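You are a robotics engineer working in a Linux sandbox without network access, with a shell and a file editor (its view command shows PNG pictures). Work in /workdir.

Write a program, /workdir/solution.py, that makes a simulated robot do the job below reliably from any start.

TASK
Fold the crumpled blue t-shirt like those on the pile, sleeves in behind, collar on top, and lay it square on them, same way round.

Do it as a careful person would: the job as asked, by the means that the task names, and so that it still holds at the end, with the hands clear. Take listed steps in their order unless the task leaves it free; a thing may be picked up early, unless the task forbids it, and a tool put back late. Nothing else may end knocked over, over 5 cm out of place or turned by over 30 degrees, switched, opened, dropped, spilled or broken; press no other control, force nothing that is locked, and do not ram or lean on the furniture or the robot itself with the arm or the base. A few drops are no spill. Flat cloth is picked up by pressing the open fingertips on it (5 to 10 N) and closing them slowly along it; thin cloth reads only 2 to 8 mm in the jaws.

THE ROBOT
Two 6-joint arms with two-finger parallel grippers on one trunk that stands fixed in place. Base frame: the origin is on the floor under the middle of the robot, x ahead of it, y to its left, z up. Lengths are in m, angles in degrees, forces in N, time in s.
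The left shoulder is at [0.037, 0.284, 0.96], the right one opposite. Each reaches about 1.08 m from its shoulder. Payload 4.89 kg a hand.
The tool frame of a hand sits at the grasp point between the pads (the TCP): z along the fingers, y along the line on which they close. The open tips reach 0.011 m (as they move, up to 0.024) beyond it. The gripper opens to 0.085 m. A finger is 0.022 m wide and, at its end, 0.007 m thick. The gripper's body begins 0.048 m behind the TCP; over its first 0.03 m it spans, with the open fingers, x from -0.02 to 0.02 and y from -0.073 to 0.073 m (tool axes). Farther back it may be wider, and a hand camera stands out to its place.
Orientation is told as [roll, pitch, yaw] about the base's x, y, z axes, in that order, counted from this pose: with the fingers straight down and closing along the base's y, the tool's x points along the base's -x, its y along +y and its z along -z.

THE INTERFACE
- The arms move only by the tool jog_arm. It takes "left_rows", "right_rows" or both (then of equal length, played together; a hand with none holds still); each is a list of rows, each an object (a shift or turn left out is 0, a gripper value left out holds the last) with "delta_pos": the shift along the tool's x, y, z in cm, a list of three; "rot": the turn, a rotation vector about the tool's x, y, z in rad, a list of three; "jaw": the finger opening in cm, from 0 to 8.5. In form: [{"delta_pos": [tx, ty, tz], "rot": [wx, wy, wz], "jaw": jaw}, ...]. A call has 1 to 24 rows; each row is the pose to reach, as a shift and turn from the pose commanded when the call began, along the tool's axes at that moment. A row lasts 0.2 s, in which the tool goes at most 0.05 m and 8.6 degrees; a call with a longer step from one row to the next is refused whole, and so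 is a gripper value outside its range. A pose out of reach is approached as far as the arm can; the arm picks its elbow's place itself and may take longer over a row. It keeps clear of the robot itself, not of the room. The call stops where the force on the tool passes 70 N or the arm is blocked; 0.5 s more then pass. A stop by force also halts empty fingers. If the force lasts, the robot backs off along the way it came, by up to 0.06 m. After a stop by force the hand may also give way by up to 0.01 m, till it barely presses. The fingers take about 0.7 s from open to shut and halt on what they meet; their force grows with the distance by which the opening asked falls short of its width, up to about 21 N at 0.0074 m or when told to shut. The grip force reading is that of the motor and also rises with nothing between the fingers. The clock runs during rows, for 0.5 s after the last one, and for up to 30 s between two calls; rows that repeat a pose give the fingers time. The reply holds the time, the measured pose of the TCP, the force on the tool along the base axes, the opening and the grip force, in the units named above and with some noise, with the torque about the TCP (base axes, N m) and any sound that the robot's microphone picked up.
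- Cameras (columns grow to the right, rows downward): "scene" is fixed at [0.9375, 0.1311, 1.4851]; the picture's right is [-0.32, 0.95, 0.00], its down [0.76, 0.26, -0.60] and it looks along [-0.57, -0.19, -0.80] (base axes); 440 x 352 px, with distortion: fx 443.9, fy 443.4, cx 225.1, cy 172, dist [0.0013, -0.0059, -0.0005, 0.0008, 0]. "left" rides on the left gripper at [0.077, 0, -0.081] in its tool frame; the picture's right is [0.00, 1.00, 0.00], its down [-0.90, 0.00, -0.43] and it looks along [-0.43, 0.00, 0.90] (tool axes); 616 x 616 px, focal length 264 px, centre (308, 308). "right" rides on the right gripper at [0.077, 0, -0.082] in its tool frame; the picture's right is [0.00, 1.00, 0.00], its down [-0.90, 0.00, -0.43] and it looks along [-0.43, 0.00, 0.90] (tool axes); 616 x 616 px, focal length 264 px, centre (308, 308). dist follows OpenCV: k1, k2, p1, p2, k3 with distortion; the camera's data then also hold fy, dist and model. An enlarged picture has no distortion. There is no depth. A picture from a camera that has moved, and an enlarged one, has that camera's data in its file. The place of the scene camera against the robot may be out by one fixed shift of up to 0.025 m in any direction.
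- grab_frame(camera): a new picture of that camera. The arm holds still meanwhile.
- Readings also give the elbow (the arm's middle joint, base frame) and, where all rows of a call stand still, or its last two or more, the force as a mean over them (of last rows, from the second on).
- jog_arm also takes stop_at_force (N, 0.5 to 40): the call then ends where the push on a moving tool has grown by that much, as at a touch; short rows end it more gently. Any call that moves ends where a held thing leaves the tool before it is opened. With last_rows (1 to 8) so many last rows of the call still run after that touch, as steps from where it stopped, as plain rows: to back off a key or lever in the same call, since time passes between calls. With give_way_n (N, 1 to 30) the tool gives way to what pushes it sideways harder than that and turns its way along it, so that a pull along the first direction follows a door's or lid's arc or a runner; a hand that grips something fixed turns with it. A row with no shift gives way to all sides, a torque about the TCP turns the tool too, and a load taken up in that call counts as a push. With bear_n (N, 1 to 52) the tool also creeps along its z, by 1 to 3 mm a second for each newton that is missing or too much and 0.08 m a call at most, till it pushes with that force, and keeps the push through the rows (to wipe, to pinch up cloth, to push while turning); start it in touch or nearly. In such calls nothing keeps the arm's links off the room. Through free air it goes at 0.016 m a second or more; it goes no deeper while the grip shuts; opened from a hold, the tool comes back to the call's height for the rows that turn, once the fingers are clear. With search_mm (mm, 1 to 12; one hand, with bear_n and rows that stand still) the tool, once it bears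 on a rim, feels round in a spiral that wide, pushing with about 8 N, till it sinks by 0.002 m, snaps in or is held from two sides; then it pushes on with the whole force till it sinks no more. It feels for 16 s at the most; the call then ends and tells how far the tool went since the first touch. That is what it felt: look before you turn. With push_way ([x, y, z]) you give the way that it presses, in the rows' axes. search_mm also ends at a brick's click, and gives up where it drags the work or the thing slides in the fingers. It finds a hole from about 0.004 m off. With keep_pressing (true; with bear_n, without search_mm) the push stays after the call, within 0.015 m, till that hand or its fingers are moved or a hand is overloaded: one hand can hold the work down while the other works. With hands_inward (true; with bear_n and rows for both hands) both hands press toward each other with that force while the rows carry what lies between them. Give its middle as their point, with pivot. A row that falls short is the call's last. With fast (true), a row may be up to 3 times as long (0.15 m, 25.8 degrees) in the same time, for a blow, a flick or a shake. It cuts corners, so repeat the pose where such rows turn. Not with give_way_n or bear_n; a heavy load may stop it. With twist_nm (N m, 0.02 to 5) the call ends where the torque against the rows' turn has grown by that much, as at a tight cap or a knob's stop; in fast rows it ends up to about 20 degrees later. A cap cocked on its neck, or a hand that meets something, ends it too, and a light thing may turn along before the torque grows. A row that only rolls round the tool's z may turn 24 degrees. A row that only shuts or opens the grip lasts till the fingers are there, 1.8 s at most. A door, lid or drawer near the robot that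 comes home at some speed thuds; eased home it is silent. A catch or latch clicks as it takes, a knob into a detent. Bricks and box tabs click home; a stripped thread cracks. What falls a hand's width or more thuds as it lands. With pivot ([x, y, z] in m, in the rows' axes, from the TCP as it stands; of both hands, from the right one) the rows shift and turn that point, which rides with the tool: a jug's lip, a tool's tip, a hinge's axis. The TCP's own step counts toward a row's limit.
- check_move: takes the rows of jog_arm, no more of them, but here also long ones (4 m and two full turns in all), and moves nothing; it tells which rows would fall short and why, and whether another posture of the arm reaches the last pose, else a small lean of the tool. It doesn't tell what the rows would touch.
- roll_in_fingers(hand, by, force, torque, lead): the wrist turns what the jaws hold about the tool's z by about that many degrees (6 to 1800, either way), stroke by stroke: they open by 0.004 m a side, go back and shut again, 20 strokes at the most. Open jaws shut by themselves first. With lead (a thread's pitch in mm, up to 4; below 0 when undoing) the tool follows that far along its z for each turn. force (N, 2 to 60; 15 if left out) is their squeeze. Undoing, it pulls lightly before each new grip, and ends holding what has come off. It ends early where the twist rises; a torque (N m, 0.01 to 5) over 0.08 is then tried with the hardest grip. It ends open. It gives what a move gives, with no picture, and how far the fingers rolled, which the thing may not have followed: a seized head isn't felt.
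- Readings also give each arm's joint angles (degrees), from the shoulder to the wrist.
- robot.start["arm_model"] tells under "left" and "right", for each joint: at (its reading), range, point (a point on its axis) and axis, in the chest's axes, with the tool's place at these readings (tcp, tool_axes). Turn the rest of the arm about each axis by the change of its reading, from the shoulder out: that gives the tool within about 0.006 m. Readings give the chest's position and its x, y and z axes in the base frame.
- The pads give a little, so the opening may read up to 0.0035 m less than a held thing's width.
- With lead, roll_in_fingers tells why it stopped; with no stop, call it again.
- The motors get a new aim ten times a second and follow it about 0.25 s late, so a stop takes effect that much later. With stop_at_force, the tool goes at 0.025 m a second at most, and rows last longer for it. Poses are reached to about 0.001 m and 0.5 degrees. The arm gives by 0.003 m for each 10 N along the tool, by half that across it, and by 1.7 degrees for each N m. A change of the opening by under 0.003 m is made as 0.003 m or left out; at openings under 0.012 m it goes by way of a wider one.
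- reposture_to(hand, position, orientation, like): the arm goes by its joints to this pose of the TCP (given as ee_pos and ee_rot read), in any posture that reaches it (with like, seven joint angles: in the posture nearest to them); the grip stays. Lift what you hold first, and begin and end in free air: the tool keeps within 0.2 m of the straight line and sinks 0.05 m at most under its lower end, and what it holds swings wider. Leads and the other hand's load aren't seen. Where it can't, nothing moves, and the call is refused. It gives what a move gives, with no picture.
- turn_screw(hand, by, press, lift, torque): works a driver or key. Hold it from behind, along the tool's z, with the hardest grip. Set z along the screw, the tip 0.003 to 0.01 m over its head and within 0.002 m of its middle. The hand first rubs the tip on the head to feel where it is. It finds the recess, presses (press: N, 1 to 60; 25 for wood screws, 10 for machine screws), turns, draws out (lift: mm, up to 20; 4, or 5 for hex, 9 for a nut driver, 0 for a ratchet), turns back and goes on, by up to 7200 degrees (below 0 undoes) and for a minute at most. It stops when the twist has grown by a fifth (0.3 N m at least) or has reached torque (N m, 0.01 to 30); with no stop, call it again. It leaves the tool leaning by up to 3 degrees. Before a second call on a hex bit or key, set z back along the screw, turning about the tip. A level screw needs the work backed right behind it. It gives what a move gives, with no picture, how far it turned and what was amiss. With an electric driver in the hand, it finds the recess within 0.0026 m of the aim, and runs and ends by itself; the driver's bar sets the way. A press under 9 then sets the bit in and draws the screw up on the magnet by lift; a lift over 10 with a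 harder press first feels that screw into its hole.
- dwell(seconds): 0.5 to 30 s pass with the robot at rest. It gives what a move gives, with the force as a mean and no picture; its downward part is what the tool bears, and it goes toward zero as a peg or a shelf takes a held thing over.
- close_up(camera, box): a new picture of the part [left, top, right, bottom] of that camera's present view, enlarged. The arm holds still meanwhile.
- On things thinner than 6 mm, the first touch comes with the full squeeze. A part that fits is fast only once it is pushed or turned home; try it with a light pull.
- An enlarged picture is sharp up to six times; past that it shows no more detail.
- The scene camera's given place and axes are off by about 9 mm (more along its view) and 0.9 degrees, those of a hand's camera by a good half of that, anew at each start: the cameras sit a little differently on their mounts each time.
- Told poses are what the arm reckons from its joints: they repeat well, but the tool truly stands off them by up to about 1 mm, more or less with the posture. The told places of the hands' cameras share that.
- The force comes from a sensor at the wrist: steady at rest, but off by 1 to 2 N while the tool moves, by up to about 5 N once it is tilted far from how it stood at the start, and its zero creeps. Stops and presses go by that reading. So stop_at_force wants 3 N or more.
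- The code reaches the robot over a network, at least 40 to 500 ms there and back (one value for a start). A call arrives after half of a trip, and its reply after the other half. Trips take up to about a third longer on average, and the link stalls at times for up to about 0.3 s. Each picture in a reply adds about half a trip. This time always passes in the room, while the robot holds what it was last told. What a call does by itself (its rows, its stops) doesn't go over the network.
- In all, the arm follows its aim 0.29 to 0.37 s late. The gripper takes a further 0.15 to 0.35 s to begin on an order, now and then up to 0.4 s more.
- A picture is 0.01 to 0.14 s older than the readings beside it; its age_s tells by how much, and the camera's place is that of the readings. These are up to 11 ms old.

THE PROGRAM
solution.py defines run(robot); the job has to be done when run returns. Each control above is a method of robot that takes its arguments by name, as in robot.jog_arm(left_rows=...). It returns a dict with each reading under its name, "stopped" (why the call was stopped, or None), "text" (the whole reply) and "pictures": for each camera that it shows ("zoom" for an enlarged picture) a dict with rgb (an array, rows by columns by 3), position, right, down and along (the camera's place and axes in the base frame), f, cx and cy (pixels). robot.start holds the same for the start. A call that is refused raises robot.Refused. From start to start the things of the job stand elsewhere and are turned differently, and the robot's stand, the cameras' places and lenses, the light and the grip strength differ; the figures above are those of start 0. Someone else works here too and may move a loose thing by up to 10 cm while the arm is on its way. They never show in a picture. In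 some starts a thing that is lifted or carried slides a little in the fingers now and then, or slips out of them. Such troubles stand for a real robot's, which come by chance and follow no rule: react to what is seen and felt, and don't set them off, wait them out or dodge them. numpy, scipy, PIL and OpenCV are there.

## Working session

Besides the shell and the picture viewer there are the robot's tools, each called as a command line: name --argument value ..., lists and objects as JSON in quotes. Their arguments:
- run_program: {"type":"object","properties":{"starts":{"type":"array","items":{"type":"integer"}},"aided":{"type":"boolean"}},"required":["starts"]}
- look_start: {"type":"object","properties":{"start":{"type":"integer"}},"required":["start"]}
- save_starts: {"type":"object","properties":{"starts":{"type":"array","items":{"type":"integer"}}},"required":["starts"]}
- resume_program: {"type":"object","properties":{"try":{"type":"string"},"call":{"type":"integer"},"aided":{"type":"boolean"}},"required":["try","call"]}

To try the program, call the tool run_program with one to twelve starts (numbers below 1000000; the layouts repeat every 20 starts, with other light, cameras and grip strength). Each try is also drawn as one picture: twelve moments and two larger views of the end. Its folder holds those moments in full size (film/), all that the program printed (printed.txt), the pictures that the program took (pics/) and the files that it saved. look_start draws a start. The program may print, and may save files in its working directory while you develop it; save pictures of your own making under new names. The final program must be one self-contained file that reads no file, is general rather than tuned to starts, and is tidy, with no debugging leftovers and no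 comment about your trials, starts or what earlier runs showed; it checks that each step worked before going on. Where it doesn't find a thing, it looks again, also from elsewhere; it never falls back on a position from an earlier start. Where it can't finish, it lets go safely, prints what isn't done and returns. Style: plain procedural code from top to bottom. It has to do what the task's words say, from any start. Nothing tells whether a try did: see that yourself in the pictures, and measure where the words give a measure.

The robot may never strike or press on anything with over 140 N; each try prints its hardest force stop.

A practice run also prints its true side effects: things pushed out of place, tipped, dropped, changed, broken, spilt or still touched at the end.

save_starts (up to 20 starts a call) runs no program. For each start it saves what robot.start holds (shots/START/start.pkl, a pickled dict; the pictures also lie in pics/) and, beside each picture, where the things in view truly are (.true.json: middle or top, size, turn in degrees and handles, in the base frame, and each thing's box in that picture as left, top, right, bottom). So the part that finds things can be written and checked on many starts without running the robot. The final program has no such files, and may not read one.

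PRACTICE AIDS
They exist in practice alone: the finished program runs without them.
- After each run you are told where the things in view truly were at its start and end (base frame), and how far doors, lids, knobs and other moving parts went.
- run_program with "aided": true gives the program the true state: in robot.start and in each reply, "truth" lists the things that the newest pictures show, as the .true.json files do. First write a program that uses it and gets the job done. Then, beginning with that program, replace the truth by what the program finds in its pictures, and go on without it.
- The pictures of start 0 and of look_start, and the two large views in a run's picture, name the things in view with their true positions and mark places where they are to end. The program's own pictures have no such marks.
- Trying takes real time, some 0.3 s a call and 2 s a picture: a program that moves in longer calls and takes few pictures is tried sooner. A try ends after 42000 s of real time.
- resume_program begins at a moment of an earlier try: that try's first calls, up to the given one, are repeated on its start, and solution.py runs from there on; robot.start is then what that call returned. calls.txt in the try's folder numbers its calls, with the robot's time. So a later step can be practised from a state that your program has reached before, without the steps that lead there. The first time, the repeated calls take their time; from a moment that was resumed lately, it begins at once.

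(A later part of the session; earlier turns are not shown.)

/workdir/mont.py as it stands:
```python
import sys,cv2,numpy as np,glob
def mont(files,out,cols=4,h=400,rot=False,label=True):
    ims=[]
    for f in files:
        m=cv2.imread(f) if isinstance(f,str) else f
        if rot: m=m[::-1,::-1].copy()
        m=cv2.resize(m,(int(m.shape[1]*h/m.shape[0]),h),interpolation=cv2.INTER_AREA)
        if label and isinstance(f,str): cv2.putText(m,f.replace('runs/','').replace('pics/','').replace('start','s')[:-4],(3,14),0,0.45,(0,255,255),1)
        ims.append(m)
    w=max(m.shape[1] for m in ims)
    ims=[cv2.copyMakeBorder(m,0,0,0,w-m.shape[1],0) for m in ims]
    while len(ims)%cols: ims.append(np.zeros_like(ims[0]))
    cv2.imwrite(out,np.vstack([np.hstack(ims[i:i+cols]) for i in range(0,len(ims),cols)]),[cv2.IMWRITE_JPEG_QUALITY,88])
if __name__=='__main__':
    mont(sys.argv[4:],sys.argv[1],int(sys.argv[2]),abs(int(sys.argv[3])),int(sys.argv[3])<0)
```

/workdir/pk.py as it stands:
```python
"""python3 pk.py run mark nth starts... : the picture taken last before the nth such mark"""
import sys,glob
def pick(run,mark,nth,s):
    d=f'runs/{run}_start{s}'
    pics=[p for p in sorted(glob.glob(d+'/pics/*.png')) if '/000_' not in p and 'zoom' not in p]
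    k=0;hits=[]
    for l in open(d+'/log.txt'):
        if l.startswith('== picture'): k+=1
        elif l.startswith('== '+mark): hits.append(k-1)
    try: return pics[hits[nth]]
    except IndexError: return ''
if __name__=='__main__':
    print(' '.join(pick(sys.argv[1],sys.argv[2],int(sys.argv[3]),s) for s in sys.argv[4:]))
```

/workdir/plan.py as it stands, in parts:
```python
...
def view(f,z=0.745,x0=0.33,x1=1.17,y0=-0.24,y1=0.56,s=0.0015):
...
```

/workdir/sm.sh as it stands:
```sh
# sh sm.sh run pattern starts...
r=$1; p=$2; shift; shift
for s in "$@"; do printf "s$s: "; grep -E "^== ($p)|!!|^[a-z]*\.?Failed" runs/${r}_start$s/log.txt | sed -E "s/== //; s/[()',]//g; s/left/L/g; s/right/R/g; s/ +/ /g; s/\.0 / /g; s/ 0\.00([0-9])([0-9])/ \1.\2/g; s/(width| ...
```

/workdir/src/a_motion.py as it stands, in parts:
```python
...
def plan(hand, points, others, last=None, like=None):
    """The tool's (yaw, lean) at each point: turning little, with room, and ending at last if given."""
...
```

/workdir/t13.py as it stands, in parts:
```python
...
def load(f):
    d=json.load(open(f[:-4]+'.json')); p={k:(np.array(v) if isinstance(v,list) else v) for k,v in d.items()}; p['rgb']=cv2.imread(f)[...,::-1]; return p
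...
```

run_program --starts '[0,1,2,3,4,5,6,7,8,9,10,11]' --aided true

```text
start 0: the program ran to its end; ended at 400 s after 144 calls; force stops 0; side effects: none; picture: runs/014_start0/film.png
truly, at the start (base frame, m): blue work t-shirt middle [0.759, -0.069, 0.779], its own corners (two of the hem, then the upper outer ends) [[0.64, -0.013, 0.742], [0.715, -0.046, 0.742], [0.74, -0.135, 0.741], [0.692, 0.059, 0.741]], the middle of its top edge [0.879, -0.091, 0.742], 14% lying open
truly, at the end (base frame, m): blue work t-shirt middle [0.706, 0.57, 0.791], its own corners (two of the hem, then the upper outer ends) [[0.775, 0.603, 0.785], [0.8, 0.424, 0.762], [0.777, 0.443, 0.79], [0.795, 0.692, 0.803]], the middle of its top edge [0.869, 0.574, 0.784], 36% lying open
truly, parts that move: crane pump handle turns from 0 (shut) to 40 (open) degrees: -0 at the start, -0 to -0 on the way, -0 at the end

start 1: the program ran to its end; ended at 328 s after 135 calls; force stops 0; side effects: none; picture: runs/014_start1/film.png
truly, at the start (base frame, m): blue work t-shirt middle [0.759, -0.07, 0.779], its own corners (two of the hem, then the upper outer ends) [[0.64, -0.013, 0.742], [0.715, -0.046, 0.742], [0.74, -0.136, 0.741], [0.692, 0.059, 0.741]], the middle of its top edge [0.879, -0.091, 0.742], 14% lying open
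truly, at the end (base frame, m): blue work t-shirt middle [0.703, 0.597, 0.789], its own corners (two of the hem, then the upper outer ends) [[0.785, 0.778, 0.758], [0.788, 0.48, 0.781], [0.767, 0.463, 0.771], [0.738, 0.758, 0.782]], the middle of its top edge [0.862, 0.634, 0.781], 36% lying open

start 2: the program ran to its end; ended at 352 s after 134 calls; force stops 0; side effects: none; picture: runs/014_start2/film.png
truly, at the start (base frame, m): blue work t-shirt middle [0.759, -0.069, 0.779], its own corners (two of the hem, then the upper outer ends) [[0.64, -0.013, 0.742], [0.715, -0.046, 0.742], [0.74, -0.135, 0.741], [0.692, 0.059, 0.741]], the middle of its top edge [0.879, -0.091, 0.742], 14% lying open
truly, at the end (base frame, m): blue work t-shirt middle [0.69, 0.571, 0.786], its own corners (two of the hem, then the upper outer ends) [[0.793, 0.679, 0.782], [0.84, 0.45, 0.754], [0.779, 0.413, 0.741], [0.757, 0.682, 0.786]], the middle of its top edge [0.859, 0.549, 0.781], 33% lying open
truly, parts that move: crane pump handle turns from 0 (shut) to 40 (open) degrees: -0 at the start, -0 to -0 on the way, -0 at the end

start 3: the program ran to its end; ended at 325 s after 128 calls; force stops 0; side effects: none; picture: runs/014_start3/film.png
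truly, at the start (base frame, m): blue work t-shirt middle [0.759, -0.07, 0.779], its own corners (two of the hem, then the upper outer ends) [[0.64, -0.013, 0.742], [0.715, -0.046, 0.742], [0.74, -0.136, 0.741], [0.692, 0.059, 0.741]], the middle of its top edge [0.879, -0.091, 0.742], 14% lying open
truly, at the end (base frame, m): blue work t-shirt middle [0.688, 0.604, 0.781], its own corners (two of the hem, then the upper outer ends) [[0.806, 0.732, 0.747], [0.821, 0.442, 0.769], [0.717, 0.363, 0.741], [0.78, 0.746, 0.779]], the middle of its top edge [0.873, 0.642, 0.796], 39% lying open
truly, parts that move: crane pump handle turns from 0 (shut) to 40 (open) degrees: -0 at the start, -0 to -0 on the way, -0 at the end

start 4: the program ran to its end; ended at 287 s after 121 calls; force stops 0; side effects: none; picture: runs/014_start4/film.png
truly, at the start (base frame, m): blue work t-shirt middle [0.759, -0.069, 0.779], its own corners (two of the hem, then the upper outer ends) [[0.64, -0.013, 0.742], [0.715, -0.046, 0.742], [0.74, -0.135, 0.741], [0.692, 0.059, 0.741]], the middle of its top edge [0.879, -0.091, 0.742], 14% lying open; folded work t-shirt middle [0.697, 0.54, 0.769], turned -93.0 degrees; folded work t-shirt middle [0.689, 0.538, 0.749], turned -95.0 degrees
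truly, at the end (base frame, m): blue work t-shirt middle [0.698, 0.552, 0.782], its own corners (two of the hem, then the upper outer ends) [[0.834, 0.713, 0.747], [0.814, 0.412, 0.777], [0.769, 0.424, 0.796], [0.769, 0.678, 0.788]], the middle of its top edge [0.892, 0.546, 0.781], 37% lying open
truly, parts that move: crane pump handle turns from 0 (shut) to 40 (open) degrees: -0 at the start, -0 to -0 on the way, -0 at the end

start 5: the program ran to its end; ended at 366 s after 143 calls; force stops 0; side effects: clean tees was pushed out of place; work tee is still touched; picture: runs/014_start5/film.png
truly, at the start (base frame, m): blue work t-shirt middle [0.759, -0.07, 0.779], its own corners (two of the hem, then the upper outer ends) [[0.64, -0.013, 0.742], [0.715, -0.046, 0.742], [0.74, -0.136, 0.741], [0.692, 0.059, 0.741]], the middle of its top edge [0.879, -0.091, 0.742], 14% lying open
truly, at the end (base frame, m): blue work t-shirt middle [0.779, 0.415, 0.954], its own corners (two of the hem, then the upper outer ends) [[0.728, 0.503, 0.817], [0.79, 0.37, 0.836], [0.777, 0.256, 0.867], [0.793, 0.581, 0.873]], the middle of its top edge [0.841, 0.426, 0.788], 15% lying open
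truly, parts that move: crane pump handle turns from 0 (shut) to 40 (open) degrees: -0 at the start, -0 to -0 on the way, -0 at the end
ERR Failed('an arm could not follow its path')

start 6: the program ran to its end; ended at 306 s after 119 calls; force stops 0; side effects: none; picture: runs/014_start6/film.png
truly, at the start (base frame, m): blue work t-shirt middle [0.759, -0.069, 0.779], its own corners (two of the hem, then the upper outer ends) [[0.64, -0.013, 0.742], [0.715, -0.046, 0.742], [0.74, -0.135, 0.741], [0.692, 0.059, 0.741]], the middle of its top edge [0.879, -0.091, 0.742], 14% lying open
truly, at the end (base frame, m): blue work t-shirt middle [0.688, 0.569, 0.788], its own corners (two of the hem, then the upper outer ends) [[0.789, 0.692, 0.742], [0.846, 0.419, 0.78], [0.773, 0.491, 0.79], [0.759, 0.643, 0.801]], the middle of its top edge [0.86, 0.61, 0.786], 33% lying open
truly, parts that move: crane pump handle turns from 0 (shut) to 40 (open) degrees: -0 at the start, -0 to -0 on the way, -0 at the end

start 7: the program ran to its end; ended at 198 s after 86 calls; force stops 0; side effects: clean tees was pushed out of place; work tee is still touched; picture: runs/014_start7/film.png
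truly, at the start (base frame, m): blue work t-shirt middle [0.759, -0.069, 0.779], its own corners (two of the hem, then the upper outer ends) [[0.64, -0.013, 0.742], [0.715, -0.046, 0.742], [0.74, -0.135, 0.741], [0.692, 0.059, 0.741]], the middle of its top edge [0.879, -0.091, 0.742], 14% lying open
truly, at the end (base frame, m): blue work t-shirt middle [0.538, 0.16, 0.706], its own corners (two of the hem, then the upper outer ends) [[0.374, 0.293, 0.498], [0.392, -0.007, 0.477], [0.613, -0.01, 0.749], [0.633, 0.422, 0.744]], the middle of its top edge [0.743, 0.087, 0.75], 43% lying open
truly, parts that move: crane pump handle turns from 0 (shut) to 40 (open) degrees: -0 at the start, -0 to -0 on the way, -0 at the end
ERR Failed('the cloth slipped out of the fingers')

start 8: the program ran to its end; ended at 352 s after 146 calls; force stops 0; side effects: none; picture: runs/014_start8/film.png
truly, at the start (base frame, m): blue work t-shirt middle [0.759, -0.07, 0.779], its own corners (two of the hem, then the upper outer ends) [[0.64, -0.013, 0.742], [0.715, -0.046, 0.742], [0.74, -0.136, 0.741], [0.692, 0.059, 0.741]], the middle of its top edge [0.879, -0.091, 0.742], 14% lying open
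truly, at the end (base frame, m): blue work t-shirt middle [0.738, 0.511, 0.783], its own corners (two of the hem, then the upper outer ends) [[0.814, 0.591, 0.785], [0.862, 0.44, 0.783], [0.781, 0.315, 0.745], [0.771, 0.67, 0.748]], the middle of its top edge [0.869, 0.514, 0.818], 38% lying open

start 9: the program ran to its end; ended at 367 s after 130 calls; force stops 1, the hardest at 87 N; side effects: none; picture: runs/014_start9/film.png
truly, at the start (base frame, m): blue work t-shirt middle [0.759, -0.07, 0.779], its own corners (two of the hem, then the upper outer ends) [[0.64, -0.013, 0.742], [0.715, -0.046, 0.742], [0.74, -0.136, 0.741], [0.692, 0.059, 0.741]], the middle of its top edge [0.879, -0.091, 0.742], 14% lying open
truly, at the end (base frame, m): blue work t-shirt middle [0.675, 0.558, 0.791], its own corners (two of the hem, then the upper outer ends) [[0.812, 0.723, 0.781], [0.815, 0.399, 0.754], [0.744, 0.51, 0.788], [0.784, 0.694, 0.8]], the middle of its top edge [0.828, 0.506, 0.787], 33% lying open

start 10: the program ran to its end; ended at 337 s after 138 calls; force stops 0; side effects: clean tees was pushed out of place; work tee is still touched; picture: runs/014_start10/film.png
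truly, at the start (base frame, m): blue work t-shirt middle [0.759, -0.069, 0.779], its own corners (two of the hem, then the upper outer ends) [[0.64, -0.013, 0.742], [0.715, -0.046, 0.742], [0.74, -0.135, 0.741], [0.692, 0.059, 0.741]], the middle of its top edge [0.879, -0.091, 0.742], 14% lying open
truly, at the end (base frame, m): blue work t-shirt middle [0.546, 0.103, 0.712], its own corners (two of the hem, then the upper outer ends) [[0.405, 0.147, 0.51], [0.4, 0.003, 0.511], [0.654, 0.118, 0.741], [0.674, 0.119, 0.746]], the middle of its top edge [0.815, 0.101, 0.742], 36% lying open; folded work t-shirt middle [0.577, 0.394, 0.769], turned -83.0 degrees; folded work t-shirt middle [0.592, 0.407, 0.749], turned -89.0 degrees
truly, parts that move: crane pump handle turns from 0 (shut) to 40 (open) degrees: -0 at the start, -0 to -0 on the way, -0 at the end
ERR Failed('the fingers caught no cloth')

start 11: the program ran to its end; ended at 357 s after 147 calls; force stops 0; side effects: none; picture: runs/014_start11/film.png
truly, at the start (base frame, m): blue work t-shirt middle [0.759, -0.069, 0.779], its own corners (two of the hem, then the upper outer ends) [[0.64, -0.013, 0.742], [0.715, -0.046, 0.742], [0.74, -0.135, 0.741], [0.692, 0.059, 0.741]], the middle of its top edge [0.879, -0.091, 0.742], 14% lying open
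truly, at the end (base frame, m): blue work t-shirt middle [0.723, 0.563, 0.784], its own corners (two of the hem, then the upper outer ends) [[0.827, 0.636, 0.793], [0.822, 0.519, 0.797], [0.706, 0.361, 0.741], [0.742, 0.738, 0.741]], the middle of its top edge [0.877, 0.551, 0.791], 39% lying open
truly, parts that move: crane pump handle turns from 0 (shut) to 40 (open) degrees: -0 at the start, -0 to -0 on the way, -0 at the end
```

```bash
cd /workdir; python3 mont.py v/a.jpg 5 400 $(for s in 0 1 3 4 6 9 2 8 11; do ls runs/014_start$s/pics/*zoom.png; done); grep -c 'left wrist' /dev/null; sh sm.sh 014 'short|front|sides|span' 0 1 3 4 6 7 9 10 2 5 8 11 | sed -E 's/ [lr][0-3]:[0-9.]+//g'
```

```text
0
s0: span 0.779;span 0.418;front [0.546 0.279] 5.5 {0.171 0.118 0.01};short 0.046;short 0.035;front [0.639 0.31 ] -9 {0.156 0.112 0.025};front [0.553 0.123] -2 {0.168 0.114 0.02};front [0.554 0.131] -1.5 {0.163 0.121 0.023};front [0.555 0.131] -1.5 {0.163 0.122 0.024};sides [ 0.101 -0.122];span 0.234;front [0.486 0.414] 1 {0.17 0.118 0.016};

s1: span 0.778;span 0.392;front [0.551 0.23 ] 1 {0.164 0.114 0.003};short 0.045;short 0.019;front [0.563 0.227] -5 {0.167 0.121 0.014};front [0.56 0.108] 0.5 {0.176 0.118 0.007};front [0.562 0.114] 1 {0.165 0.123 0.014};front [0.562 0.114] 0.5 {0.165 0.122 0.015};sides [ 0.12 -0.137];span 0.278;front [0.511 0.42 ] 1 {0.179 0.119 0.002};

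s3: span 0.779;span 0.436;front [0.54 0.274] -7.5 {0.169 0.116 0.006};short 0.046;short 0.004;front [0.54 0.274] -8 {0.169 0.119 0.009};front [0.545 0.116] -0.5 {0.181 0.121 0.001};front [0.547 0.118] -3 {0.178 0.122 0.007};front [0.548 0.117] -3 {0.177 0.122 0.008};sides [ 0.111 -0.138];span 0.264;front [0.484 0.43 ] 4 {0.184 0.123 -0.001};

s4: span 0.779;span 0.422;front [0.531 0.272] 2.5 {0.175 0.125 0.009};short -0.026;short 0.003;front [0.515 0.105] 5 {0.172 0.124 0.005};front [0.514 0.112] 5 {0.175 0.127 0.008};front [0.515 0.113] 4.5 {0.175 0.127 0.009};sides [ 0.124 -0.118];span 0.26;front [0.503 0.411] -0.5 {0.182 0.123 0.002};

s6: span 0.721;span 0.427;front [0.535 0.264] 5.5 {0.179 0.125 0.002};short -0.01;short -0.003;front [0.527 0.108] 3 {0.18 0.123 -0.002};front [0.527 0.114] 2 {0.178 0.126 0.009};front [0.527 0.118] 2 {0.18 0.127 0.005};sides [ 0.118 -0.125];span 0.257;front [0.481 0.414] 2.5 {0.185 0.122 0.005};

s7: span 0.753;span 0.447;front [0.555 0.253] -3 {0.168 0.115 0.013};short 0.058;short 0.04;front [0.701 0.243] 3.5 {0.137 0.099 0.006};front [0.568 0.121] 0.5 {0.149 0.098 0.01}; !! stopped: stopped in row 5 L hand: the held thing L the tool; the commanded pose is now the measured one;

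s9: span 0.75;span 0.404;front [0.558 0.295] -1 {0.17 0.122 0.007};short 0.014;short 0.006;front [0.549 0.096] 6 {0.162 0.12 0.004};front [0.542 0.104] 8.5 {0.158 0.114 0.001};front [0.542 0.104] 8 {0.159 0.114 0.001};sides [ 0.121 -0.098]; !! stops so far 1 the hardest at 87 N; !! stopped: stopped in row 6 L hand: the force on the tool passed its limit at 87 N the readings are from after the stop; the commanded pose is now t; !! stops so far 1 the hardest at 87 N; !! stops so far 1 the hardest at 87 N; !! stops so far 1 the hardest at 87 N; !! stops so far 1 the hardest at 87 N; !! stops so far 1 the hardest at 87 N; !! stops so far 1 the hardest at 87 N;span 0.24; !! stops so far 1 the hardest at 87 N; !! stops so far 1 the hardest at 87 N; !! stops so far 1 the hardest at 87 N; !! stops so far 1 the hardest at 87 N; !! stops so far 1 the hardest at 87 N; !! stops so far 1 the hardest at 87 N;front [0.474 0.41 ] -6 {0.167 0.118 0.01}; !! stops so far 1 the hardest at 87 N; !! stops so far 1 the hardest at 87 N; !! stops so far 1 the hardest at 87 N; !! stops so far 1 the hardest at 87 N; !! stops so far 1 the hardest at 87 N;

s10: span 0.705;span 0.449;front [0.541 0.263] -3.5 {0.17 0.122 0.006};short 0.036;short 0.009;front [0.542 0.257] -4.5 {0.165 0.122 0.013};front [0.547 0.116] -0.5 {0.18 0.123 0.003};front [0.548 0.117] -0.5 {0.173 0.128 0.01};front [0.549 0.119] 0 {0.175 0.127 0.009};sides [ 0.123 -0.132];

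s2: span 0.755;span 0.42;front [0.542 0.261] -1.5 {0.167 0.122 0.003};sides [ 0.212 -0.21 ];span 0.454;front [0.522 0.294] 1 {0.18 0.124 -0.003};front [0.518 0.082] -2 {0.172 0.127 0.007};front [0.518 0.097] 0 {0.172 0.124 0.006};front [0.519 0.097] 1 {0.173 0.123 0.004};sides [ 0.136 -0.103];span 0.26;front [0.478 0.387] 0 {0.174 0.122 0.006};

s5: span 0.753;span 0.428;front [0.536 0.26 ] 0.5 {0.176 0.122 0.003};sides [ 0.212 -0.212];span 0.464;front [0.52 0.29] 0 {0.184 0.122 -0.0};front [0.519 0.088] 0 {0.18 0.125 0.0};front [0.517 0.102] 0 {0.18 0.121 -0.006};front [0.518 0.102] 0.5 {0.181 0.122 -0.006};sides [ 0.122 -0.115];span 0.263; !! the R forearm leant on something up to 65 N ; !! stops so far 1; !! stopped: stopped in row 7 R hand: the arm was blocked; the commanded pose is now the measured one;

s8: span 0.752;span 0.419;front [0.559 0.304] 1 {0.176 0.122 0.009};sides [ 0.174 -0.212];span 0.425;front [0.502 0.302] 0 {0.18 0.119 0.004};front [0.524 0.087] -1.5 {0.179 0.122 0.006};front [0.528 0.106] 1.5 {0.181 0.118 0.002};front [0.528 0.106] 2 {0.18 0.118 0.001};sides [ 0.125 -0.114];span 0.256;front [0.473 0.404] 0.5 {0.18 0.116 0.002};

s11: span 0.725;span 0.438;front [0.566 0.284] 0 {0.18 0.118 -0.006};sides [ 0.189 -0.212];span 0.437;front [0.506 0.294] 0 {0.184 0.114 -0.002};front [0.524 0.086] -2.5 {0.184 0.123 0.002};front [0.521 0.113] -0.5 {0.182 0.125 -0.002};front [0.524 0.115] -0.5 {0.182 0.126 -0.002};sides [ 0.11 -0.127];span 0.252;front [0.471 0.405] 3.5 {0.174 0.119 0.006};
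```

View /workdir/v/a.jpg

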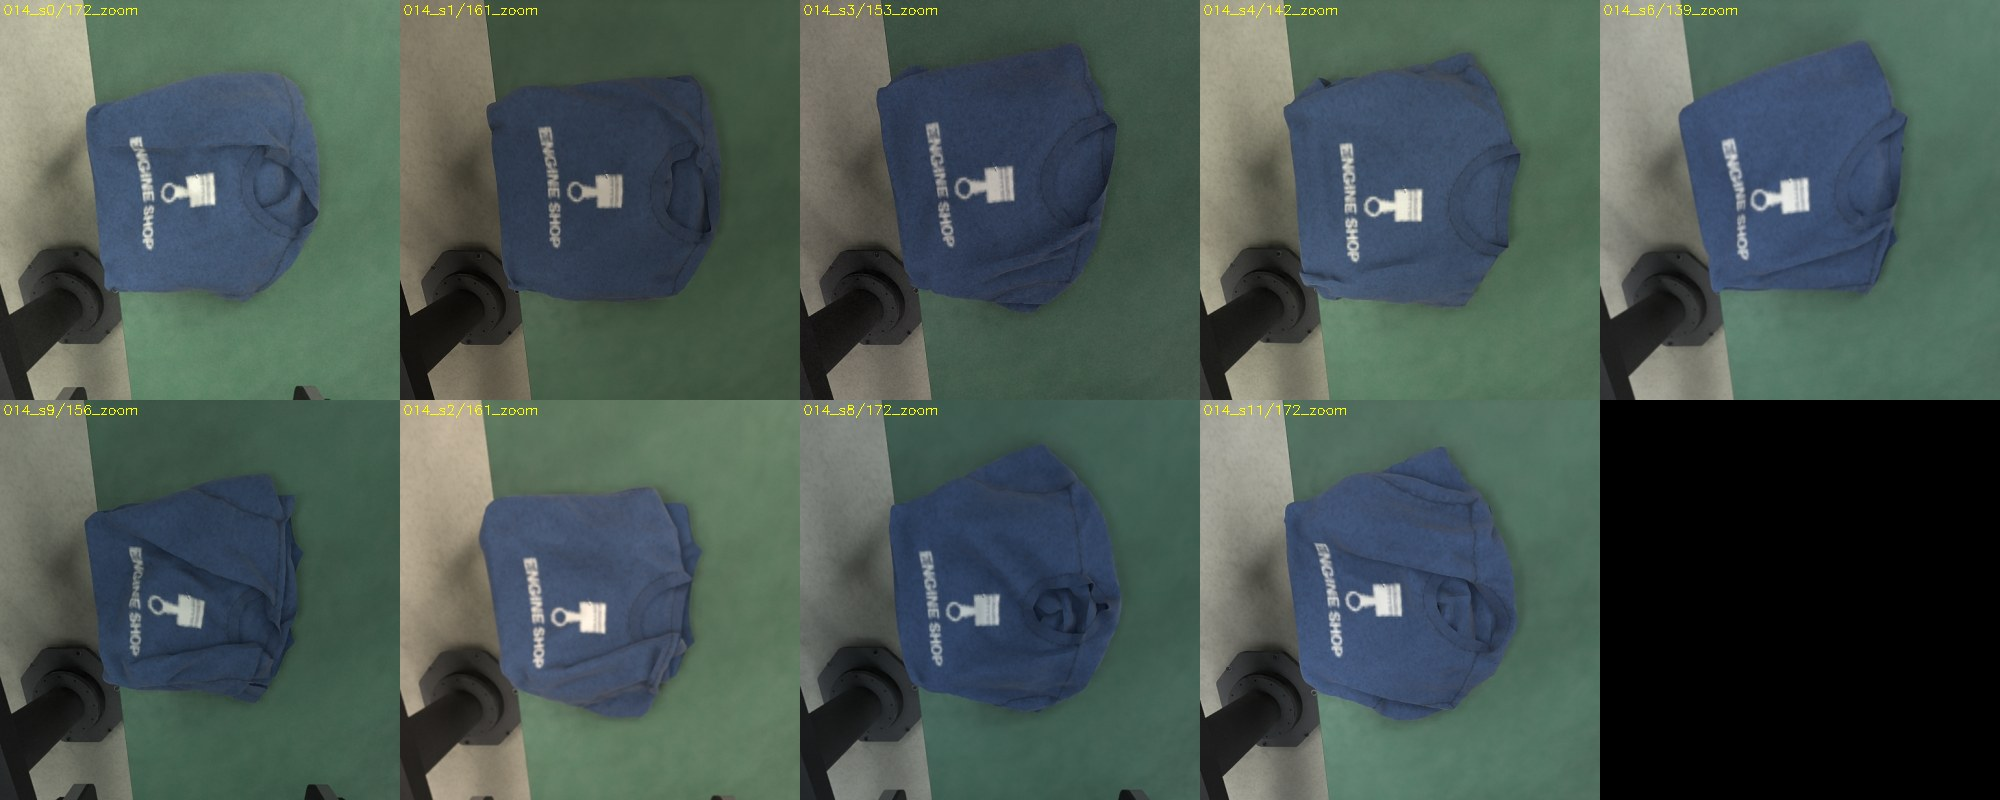

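```bash
cd /workdir && cat > pv2.py <<'E'
"""python3 pv2.py out cols height z x0 x1 y0 y1 files..."""
import sys, plan, mont
a=sys.argv
mont.mont([plan.view(f,float(a[4]),*map(float,a[5:9]),s=0.0012) for f in a[9:]],a[1],int(a[2]),int(a[3]))
E
F=""; for s in 0 1 3 9; do F="$F $(python3 pk.py 014 front 0 $s)"; done; for s in 4 6; do F="$F $(python3 pk.py 014 front 0 $s)"; done
python3 pv2.py v/a.jpg 6 300 0.747 0.36 0.9 -0.04 0.62 $(python3 pk.py 014 front 0 0 1 3 4 6 10) $(python3 pk.py 014 front 1 0 1 3 7 9 10)
python3 pv2.py v/b.jpg 6 330 0.749 0.36 0.88 -0.1 0.44 $(python3 pk.py 014 front -4 0 1 3 4 6) $(python3 pk.py 014 front -3 10) $(python3 pk.py 014 front -3 0 1 3 4 6) $(python3 pk.py 014 front -2 10)  $(python3 pk.py 014 front 2 2 5 8 11) $(python3 pk.py 014 front -4 9) $(python3 pk.py 014 front -1 7) $(python3 pk.py 014 front 3 2 5 8 11) $(python3 pk.py 014 front -3 9)
```

```text
(no output)
```

View /workdir/v/a.jpg

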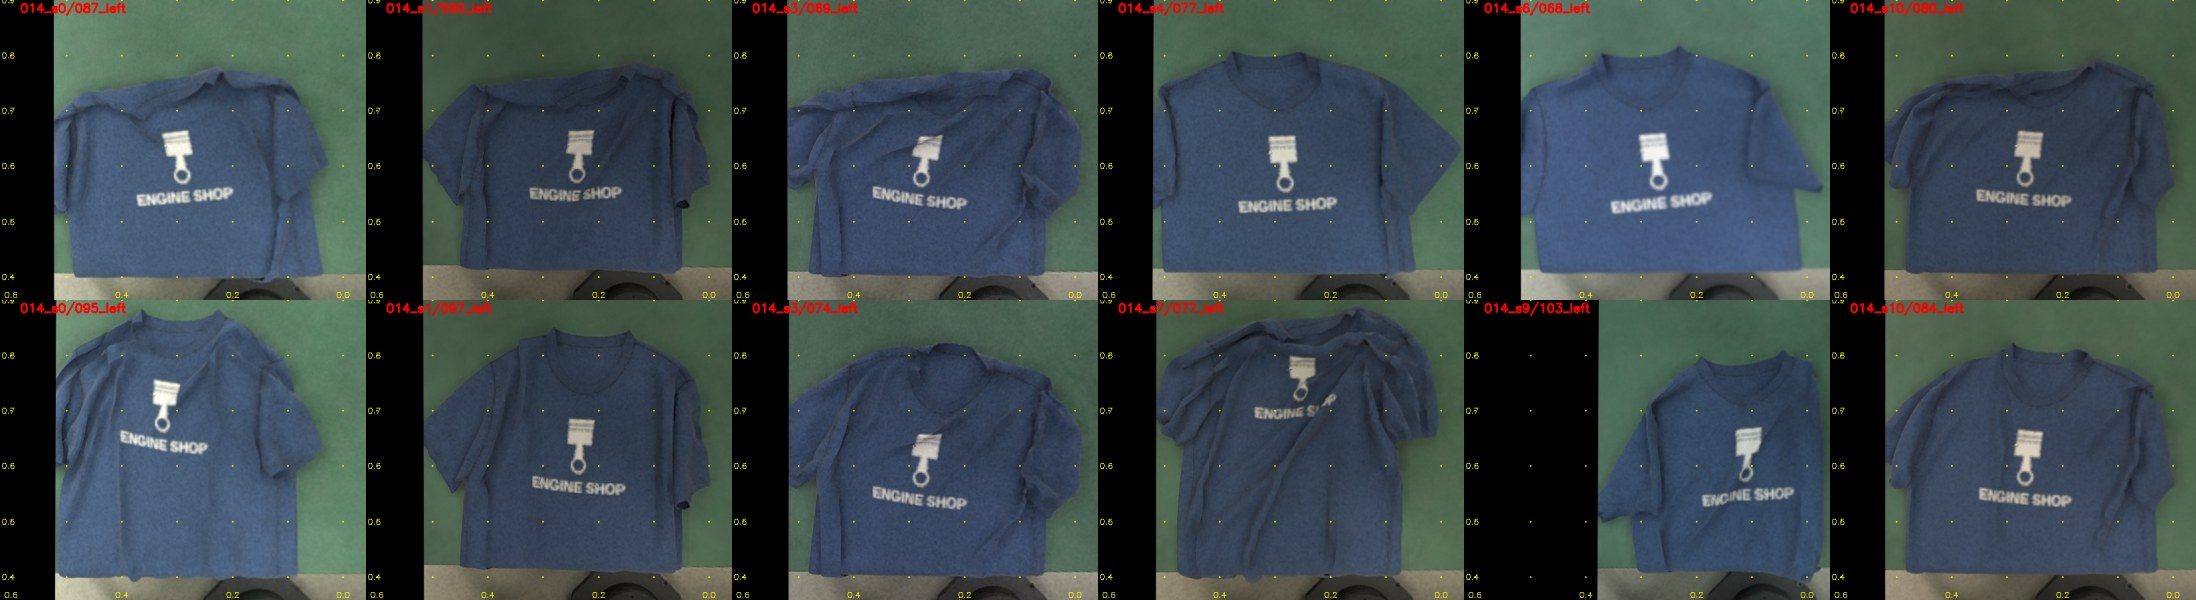

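View /workdir/v/b.jpg

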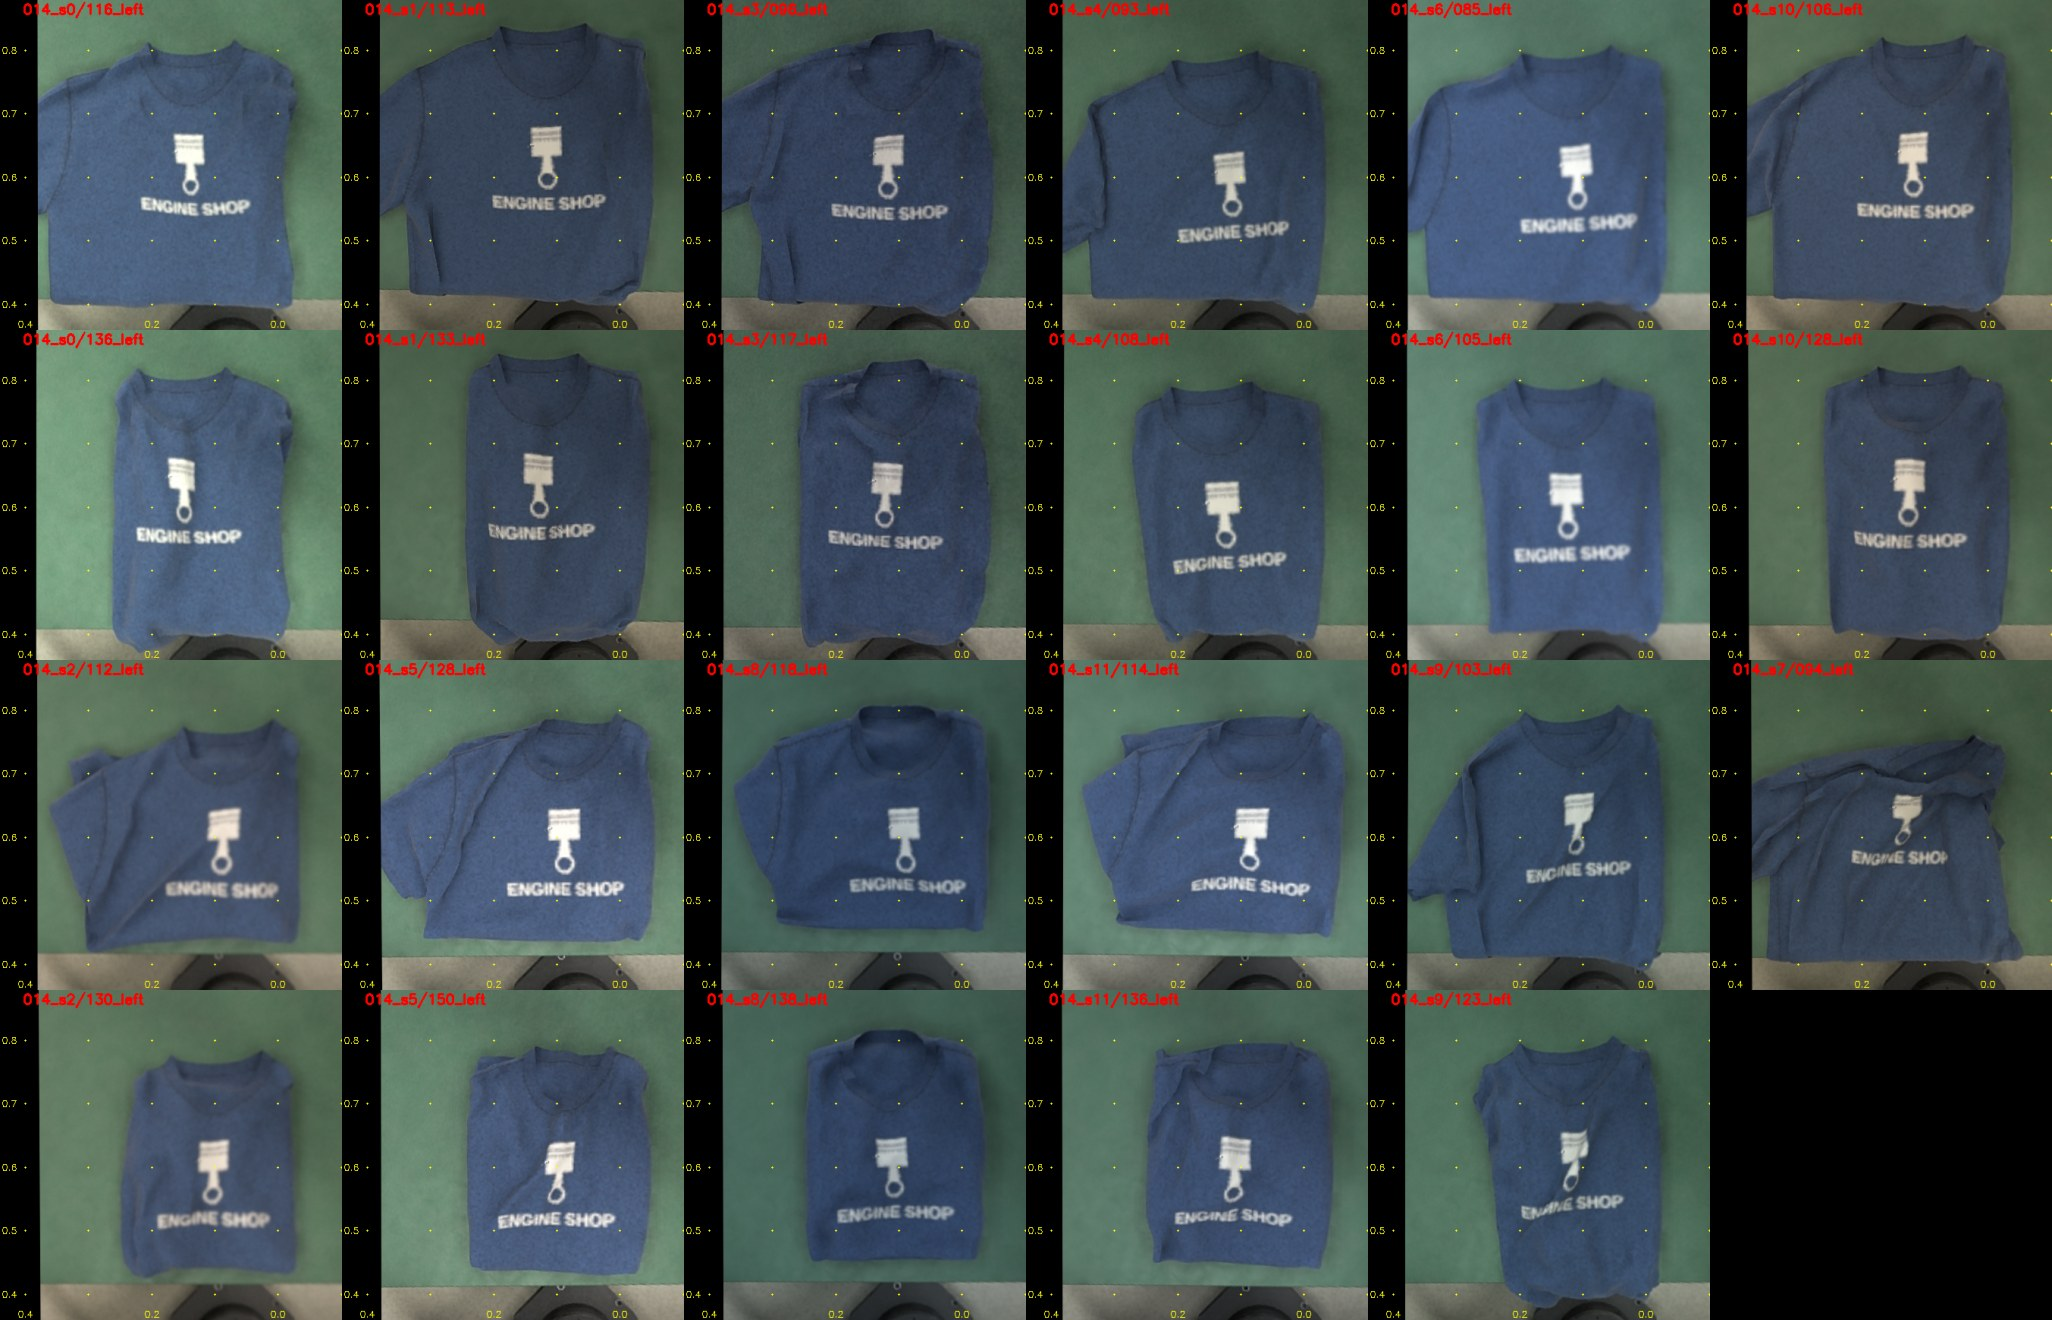

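```bash
cd /workdir && grep -B7 -m1 'passed its limit' runs/014_start9/log.txt | grep -v '^     T' | cut -c1-230; echo; grep -B6 -m1 'leant' runs/014_start5/log.txt | grep -v '^     T' | cut -c1-230; python3 - <<'E'
import json,glob
for s in (0,4):
  for f in glob.glob(f'/workdir/shots/{s}/pics/*true.json')[:3]:
    d=json.load(open(f))
    for t in (d if isinstance(d,list) else d.get('things',d)):
        if 'shirt' in str(t)[:80]: print(s,str(t)[:420])
E
sh sm.sh 014 'grip' 2 5 8 11 | cut -c1-1100
```

```text
== pinch left [0.452 0.213] ((-80.0), (10.0)) z -0.0012
#108 t=305.2 w=6064 l:[0.4509, 0.2169, 0.7642] a(-80,10) F[0.6, -0.1, 1.3] w50.6 g0.1 r:[0.4809, 0.0041, 0.768] a(-80,20) F[-1.8, 0.2, 2.5] w50.6 g0.8 
== pinch right [ 0.482 -0.003] ((-80.0), (20.0)) z 0.0022
#109 t=310.2 w=6187 l:[0.452, 0.2178, 0.7667] a(-80,10) F[0.3, -0.6, 1.3] w5.8 g0.2 r:[0.4807, 0.0056, 0.7706] a(-80,20) F[-1.7, 0.1, 2.2] w6.7 g3.2 
  !! stops so far 1, the hardest at 87 N
  !! stopped: stopped in row 6 (left hand): the force on the tool passed its limit at 87 N (the readings are from after the stop); the commanded pose is now the measured one

== span 0.263 l3:0.309 r2:0.319
== picture 142
== tight -0.011 4
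#143 t=366.2 w=7745 l:[0.7675, 0.5472, 1.1796] a(-90,10) F[-0.6, -2.2, 1.1] w2.9 g18.0 r:[0.7719, 0.2917, 1.1787] a(-126,-46) F[-3.1, 1.1, -2.0] w2.4 g22.6 
  !! the right forearm leant on something, up to 65 N 
0 {'name': 'blue work t-shirt', 'centre': [0.759, -0.069, 0.779], 'corners': [[0.802, -0.19, 0.786], [0.903, -0.073, 0.743], [0.662, 0.062, 0.752], [0.625, -0.115, 0.746]], 'top_z': 0.852, 'own_corners': [[0.64, -0.013, 0.742], [0.715, -0.046, 0.742], [0.74, -0.135, 0.741], [0.692, 0.059, 0.741]], 'lies_open': 0.14, 'neck': [0.879, -0.091, 0.742], 'box': [50, 242, 238, 354]}
0 {'name': 'blue work t-shirt', 'centre': [0.759, -0.069, 0.779], 'corners': [[0.802, -0.19, 0.786], [0.903, -0.073, 0.743], [0.662, 0.062, 0.752], [0.625, -0.115, 0.746]], 'top_z': 0.852, 'own_corners': [[0.64, -0.013, 0.742], [0.715, -0.046, 0.742], [0.74, -0.135, 0.741], [0.692, 0.059, 0.741]], 'lies_open': 0.14, 'neck': [0.879, -0.091, 0.742], 'box': [350, 361, 470, 492]}
0 {'name': 'blue work t-shirt', 'centre': [0.759, -0.069, 0.779], 'corners': [[0.802, -0.19, 0.786], [0.903, -0.073, 0.743], [0.662, 0.062, 0.752], [0.625, -0.115, 0.746]], 'top_z': 0.852, 'own_corners': [[0.64, -0.013, 0.742], [0.715, -0.046, 0.742], [0.74, -0.135, 0.741], [0.692, 0.059, 0.741]], 'lies_open': 0.14, 'neck': [0.879, -0.091, 0.742], 'box': [55, 265, 230, 421]}
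4 {'name': 'blue work t-shirt', 'centre': [0.759, -0.069, 0.779], 'corners': [[0.802, -0.19, 0.786], [0.903, -0.073, 0.743], [0.662, 0.062, 0.752], [0.625, -0.115, 0.746]], 'top_z': 0.852, 'own_corners': [[0.64, -0.013, 0.742], [0.715, -0.046, 0.742], [0.74, -0.135, 0.741], [0.692, 0.059, 0.741]], 'lies_open': 0.14, 'neck': [0.879, -0.091, 0.742], 'box': [98, 262, 267, 355]}
4 {'name': 'folded work t-shirt', 'centre': [0.697, 0.54, 0.769], 'size': [0.286, 0.372, 0.02], 'yaw': -93.0, 'tilt': 0, 'foot_top_z': [0.76, 0.779], 'box': [401, 184, 455, 275]}
4 {'name': 'folded work t-shirt', 'centre': [0.689, 0.538, 0.749], 'size': [0.286, 0.372, 0.02], 'yaw': -95.0, 'tilt': 0, 'foot_top_z': [0.736, 0.762], 'box': [400, 191, 455, 291]}
4 {'name': 'blue work t-shirt', 'centre': [0.759, -0.069, 0.779], 'corners': [[0.802, -0.19, 0.786], [0.903, -0.073, 0.743], [0.662, 0.062, 0.752], [0.625, -0.115, 0.746]], 'top_z': 0.852, 'own_corners': [[0.64, -0.013, 0.742], [0.715, -0.046, 0.742], [0.74, -0.135, 0.741], [0.692, 0.059, 0.741]], 'lies_open': 0.14, 'neck': [0.879, -0.091, 0.742], 'box': [299, 371, 414, 485]}
4 {'name': 'folded work t-shirt', 'centre': [0.697, 0.54, 0.769], 'size': [0.286, 0.372, 0.02], 'yaw': -93.0, 'tilt': 0, 'foot_top_z': [0.76, 0.779], 'box': [553, 349, 616, 458]}
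4 {'name': 'folded work t-shirt', 'centre': [0.689, 0.538, 0.749], 'size': [0.286, 0.372, 0.02], 'yaw': -95.0, 'tilt': 0, 'foot_top_z': [0.736, 0.762], 'box': [547, 332, 616, 441]}
4 {'name': 'blue work t-shirt', 'centre': [0.759, -0.069, 0.779], 'corners': [[0.802, -0.19, 0.786], [0.903, -0.073, 0.743], [0.662, 0.062, 0.752], [0.625, -0.115, 0.746]], 'top_z': 0.852, 'own_corners': [[0.64, -0.013, 0.742], [0.715, -0.046, 0.742], [0.74, -0.135, 0.741], [0.692, 0.059, 0.741]], 'lies_open': 0.14, 'neck': [0.879, -0.091, 0.742], 'box': [38, 281, 211, 444]}
4 {'name': 'folded work t-shirt', 'centre': [0.697, 0.54, 0.769], 'size': [0.286, 0.372, 0.02], 'yaw': -93.0, 'tilt': 0, 'foot_top_z': [0.76, 0.779], 'box': [412, 202, 616, 419]}
4 {'name': 'folded work t-shirt', 'centre': [0.689, 0.538, 0.749], 'size': [0.286, 0.372, 0.02], 'yaw': -95.0, 'tilt': 0, 'foot_top_z': [0.736, 0.762], 'box': [400, 189, 616, 391]}
s2: grip L 2.9 39.6 4.1;grip R 2.9 40.8 7.7;grip R 2.3 40.5 4.0;grip L 3.6 9.8 3.4;grip L 2.9 31.3 3.5;grip L 5.7 5.7 5.4 R 3.9 5.8 6.6;grip L 2.1 40.7 0.2 R 2.9 40.9 0.7;grip L 4.7 11 7.8 R 3.1 40.9 8.1;grip L 3.6 41 1.6 R 3.1 40.6 8.3;grip L 6.8 17.6 8 R 4.7 5.7 8.2;grip L 6.8 17.4 8 R 2.9 40.8 1.3;grip L 5.2 39.9 6.9 R 7.3 19.5 6.7;

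s5: grip L 2.9 26.7 5.1;grip R 6.4 3.2 6.5;grip R 3.5 8.4 1.5;grip R 3.2 26.4 0.1;grip R 2.4 26.7 3.3;grip L 6.1 4.3 3.1;grip L 3.2 7.8 3.7;grip L 2.4 25.1 3.8;grip L 0.8 26.5 4.8 R 0 15.5 5.4;grip L 0.8 26.7 5.3 R 0 21.6 2.2;grip R 5.1 6.2 10.2;grip R 3.2 7.9 1.2;grip R 2.4 24 1.1;grip L 8.3 12.4 14.4 R 8.8 9.8 16.5;grip L 6.4 26.8 0.7 R 5.1 26.6 1.3;grip L 6.7 12.9 11.6 R 6.4 9.6 16.1;grip L 6.4 16.3 1.9 R 4.8 26.9 1.7;grip L 6.4 13.3 3.8 R 4.8 26.6 2.0;grip L 5.1 2.6 7 R 5.6 3.6 8.7;grip L 2.9 11.7 0.5 R 2.4 10.2 1.7;grip L 2.9 18.3 1.2 R 2.4 22.5 2.3; !! the R forearm leant on something up to 65 N ; !! stops so far 1; !! stopped: stopped in row 7 R hand: the arm was blocked; the commanded pose is now the measured one;

s8: grip L 2.8 38.4 5.1;grip R 0.002 38.1 4.6;grip R 0.002 37.8 3.6;grip L 5.6 4.8 3.0;grip L 3.1 14.6 3.1;grip L 2.5 22.9 2.6;grip L 0 21.1 5.8 R 1.7 38.3 5.1;grip L 0.002 37.9 7.9;grip L 8.4 20.8 15.5 R 7.6 6.4 15.6;grip L 8.4 20.3 16 R 3.6 37.6 2.0;grip L 6.7 38.1 11.7 R 5.9 6.1 15.3;grip L 6.7 37.6 11.9 R 3.9 11 0.3;grip L 6.7 38.1 12.2 R 3.6 28.6 0.6;grip L 4.8 5.1 14.5 R 7.6 4.8 11.2;grip L 2.5 16.8 0.3 R 3.6 6.3 1.8;grip L 2.5 30.3 0.4 R 2.8 29.8 1.3;

s11: grip L 5.5 2.4 4.6;grip L 2.5 13.4 0.8;grip L 2.5 21.2 1.3;grip R 4.7 3.9 6.0;grip R 3.2 25.7 -1.2;grip R 2.5 25.7 2.2;grip L 2.5 25.1 3.1;grip L 0.002 25.2 5 R 2.5 26.1 4.3;grip L 0.008 25.7 22.4 R 8.5 7.2 26.1;grip L 0.008 26.2 23.1 R 4.7 25.3 1.9;grip L 8.8 25.9 23.7 R 8.5 7.2 23.2;grip L 8.8 26 24.3 R 5.5 4 2.1;grip L 8.8 26 24.5 R 4.5 15.8 2.1;grip L 7.3 3.6 13.3 R 0.004 26.1 11.3;grip L 4.5 7.1 1.6 R 0.004 25.9 11.6;grip L 0.004 15.4 1.3 R 0.004 25.6 11.3;
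```

```bash
cd /workdir && sh sm.sh 014 'pile|push|stack|tight|shoulder' 0 4 6 8 | cut -c1-900; grep -h '== tight' runs/01[234]*/log.txt | sort | uniq -c; python3 - <<'E'
import json,glob
for s in range(20):
  seen=[]
  for f in glob.glob(f'/workdir/shots/{s}/pics/*true.json'):
    d=json.load(open(f))
    for t in (d if isinstance(d,list) else d.get('things',d)):
        if t['name'].startswith('folded'):
            r=(t['centre'],t['size'],t['yaw'])
            if r not in seen: seen.append(r)
  if seen: print(s,seen)
E
for s in 0 1 2 3 4 5 6 7 8 9 10 11; do grep -m1 '== pile' runs/014_start$s/log.txt; done
```

```text
s0: pile [[0.684 0.556] 1.2 4.1];push 1 0.193 0.8 [271. 0.] 0.029;pile [[0.673 0.761] 4.4 0.005];shoulder [ 0.582 -0.122] 34.4 0.0159 175;shoulder [ 0.668 -0.006] 53.9 0.005 0;push 1 -0.344 -1.8 [274. 0.] 0.034;push 0 -0.096 -0.5 [363. 0.] 0.029;pile [[0.58 0.411] 2.5 4.9 [0.635 0.138] -0.9 0.0141];push 0 0.11 -0.6 [2. 0.] 0.016;push 1 0.141 -0.7 [272. -40.] 0.015;stack [0.689 0.578] -1.2;

s4: pile [[0.696 0.546] -2.8 3.4];push 1 0.203 4.4 [267. 0.] 0.029;pile [[0.694 0.759] 3.8 5.2];shoulder [ 0.595 -0.122] 32.7 0.0156 163;shoulder [ 0.691 -0.022] 50.7 5.1 0;push 1 -0.342 -1.3 [274. 0.] 0.036;push 0 -0.114 -0.4 [362. 0.] 0.029;pile [[0.59 0.416] 2.4 4.4 [0.614 0.132] 6.2 0.0134];push 0 0.111 -2.4 [2. 0.] 0.021;push 1 0.128 -2.6 [270. -40.] 0.015;stack [0.716 0.566] -2.7;

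s6: pile [[0.698 0.564] 5.5 3.5];push 1 0.185 -3.3 [276. 0.] 0.029;pile [[0.677 0.757] 4.3 5.2];shoulder [ 0.596 -0.121] 32.4 0.0155 173;shoulder [ 0.625 -0.01 ] 41.7 3.6 0;push 1 -0.34 -1.8 [274. 0.] 0.035;push 0 -0.099 -0.5 [363. 0.] 0.029;pile [[0.588 0.415] 2.9 4.1 [0.621 0.141] 0.5 0.0126];push 0 0.117 1.2 [3. 0.] 0.021;push 1 0.143 1.4 [274. -40.] 0.015;stack [0.689 0.597] 6.7;push 1 -0.033 -1.1 [277. 40.] 0.015;stack [0.688 0.575] 4.2;

s8: pile [[0.695 0.521] -1.4 3.2];push 1 0.229 3.2 [269. 0.] 0.029;pile [[0.688 0.762] 4.1 5.1];shoulder [ 0.601 -0.122] 32.8 0.0153 212;shoulder [0.667 0.011] 46.9 2.8 0;push 1 -0.345 -1.6 [274. 0.] 0.035;push 0 -0.11 -0.5 [363. 0.] 0.029;pile [[0.591 0.419] 1.8 0.003 [0.635 0.121] 0.2 0.0114];push 0 0.107 -1.7 [2. 0.] 0.022;push 1 0.1 -1.5 [270. -40.] 0.015;stack [0.724 0.531] -0.0;

      1 == tight -0.002 1
      1 == tight -0.011 4
      1 == tight 0.004 1
4 [([0.697, 0.54, 0.769], [0.286, 0.372, 0.02], -93.0), ([0.689, 0.538, 0.749], [0.286, 0.372, 0.02], -95.0)]
12 [([0.691, 0.515, 0.769], [0.286, 0.372, 0.02], -88.0), ([0.684, 0.514, 0.749], [0.286, 0.372, 0.02], -91.0)]
14 [([0.697, 0.518, 0.769], [0.286, 0.372, 0.02], -87.0), ([0.689, 0.517, 0.749], [0.286, 0.372, 0.02], -90.0)]
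19 [([0.692, 0.552, 0.769], [0.286, 0.372, 0.02], -89.0), ([0.685, 0.55, 0.749], [0.286, 0.372, 0.02], -91.0)]
== pile [(([0.684, 0.556]), (1.2), (0.0041))]
== pile [(([0.697, 0.588]), (10.3), (0.0039))]
== pile [(([0.697, 0.589]), (-1.9), (0.0035))]
== pile [(([0.69, 0.57]), (2.2), (0.0034))]
== pile [(([0.696, 0.546]), (-2.8), (0.0034))]
== pile [(([0.69 , 0.602]), (14.8), (0.0033))]
== pile [(([0.698, 0.564]), (5.5), (0.0035))]
== pile [(([0.69 , 0.555]), (3.2), (0.0063))]
== pile [(([0.695, 0.521]), (-1.4), (0.0032))]
== pile [(([0.689, 0.57 ]), (3.8), (0.0035))]
== pile [(([0.692, 0.532]), (-0.9), (0.0033))]
== pile [(([0.697, 0.57 ]), (4.2), (0.0039))]
```

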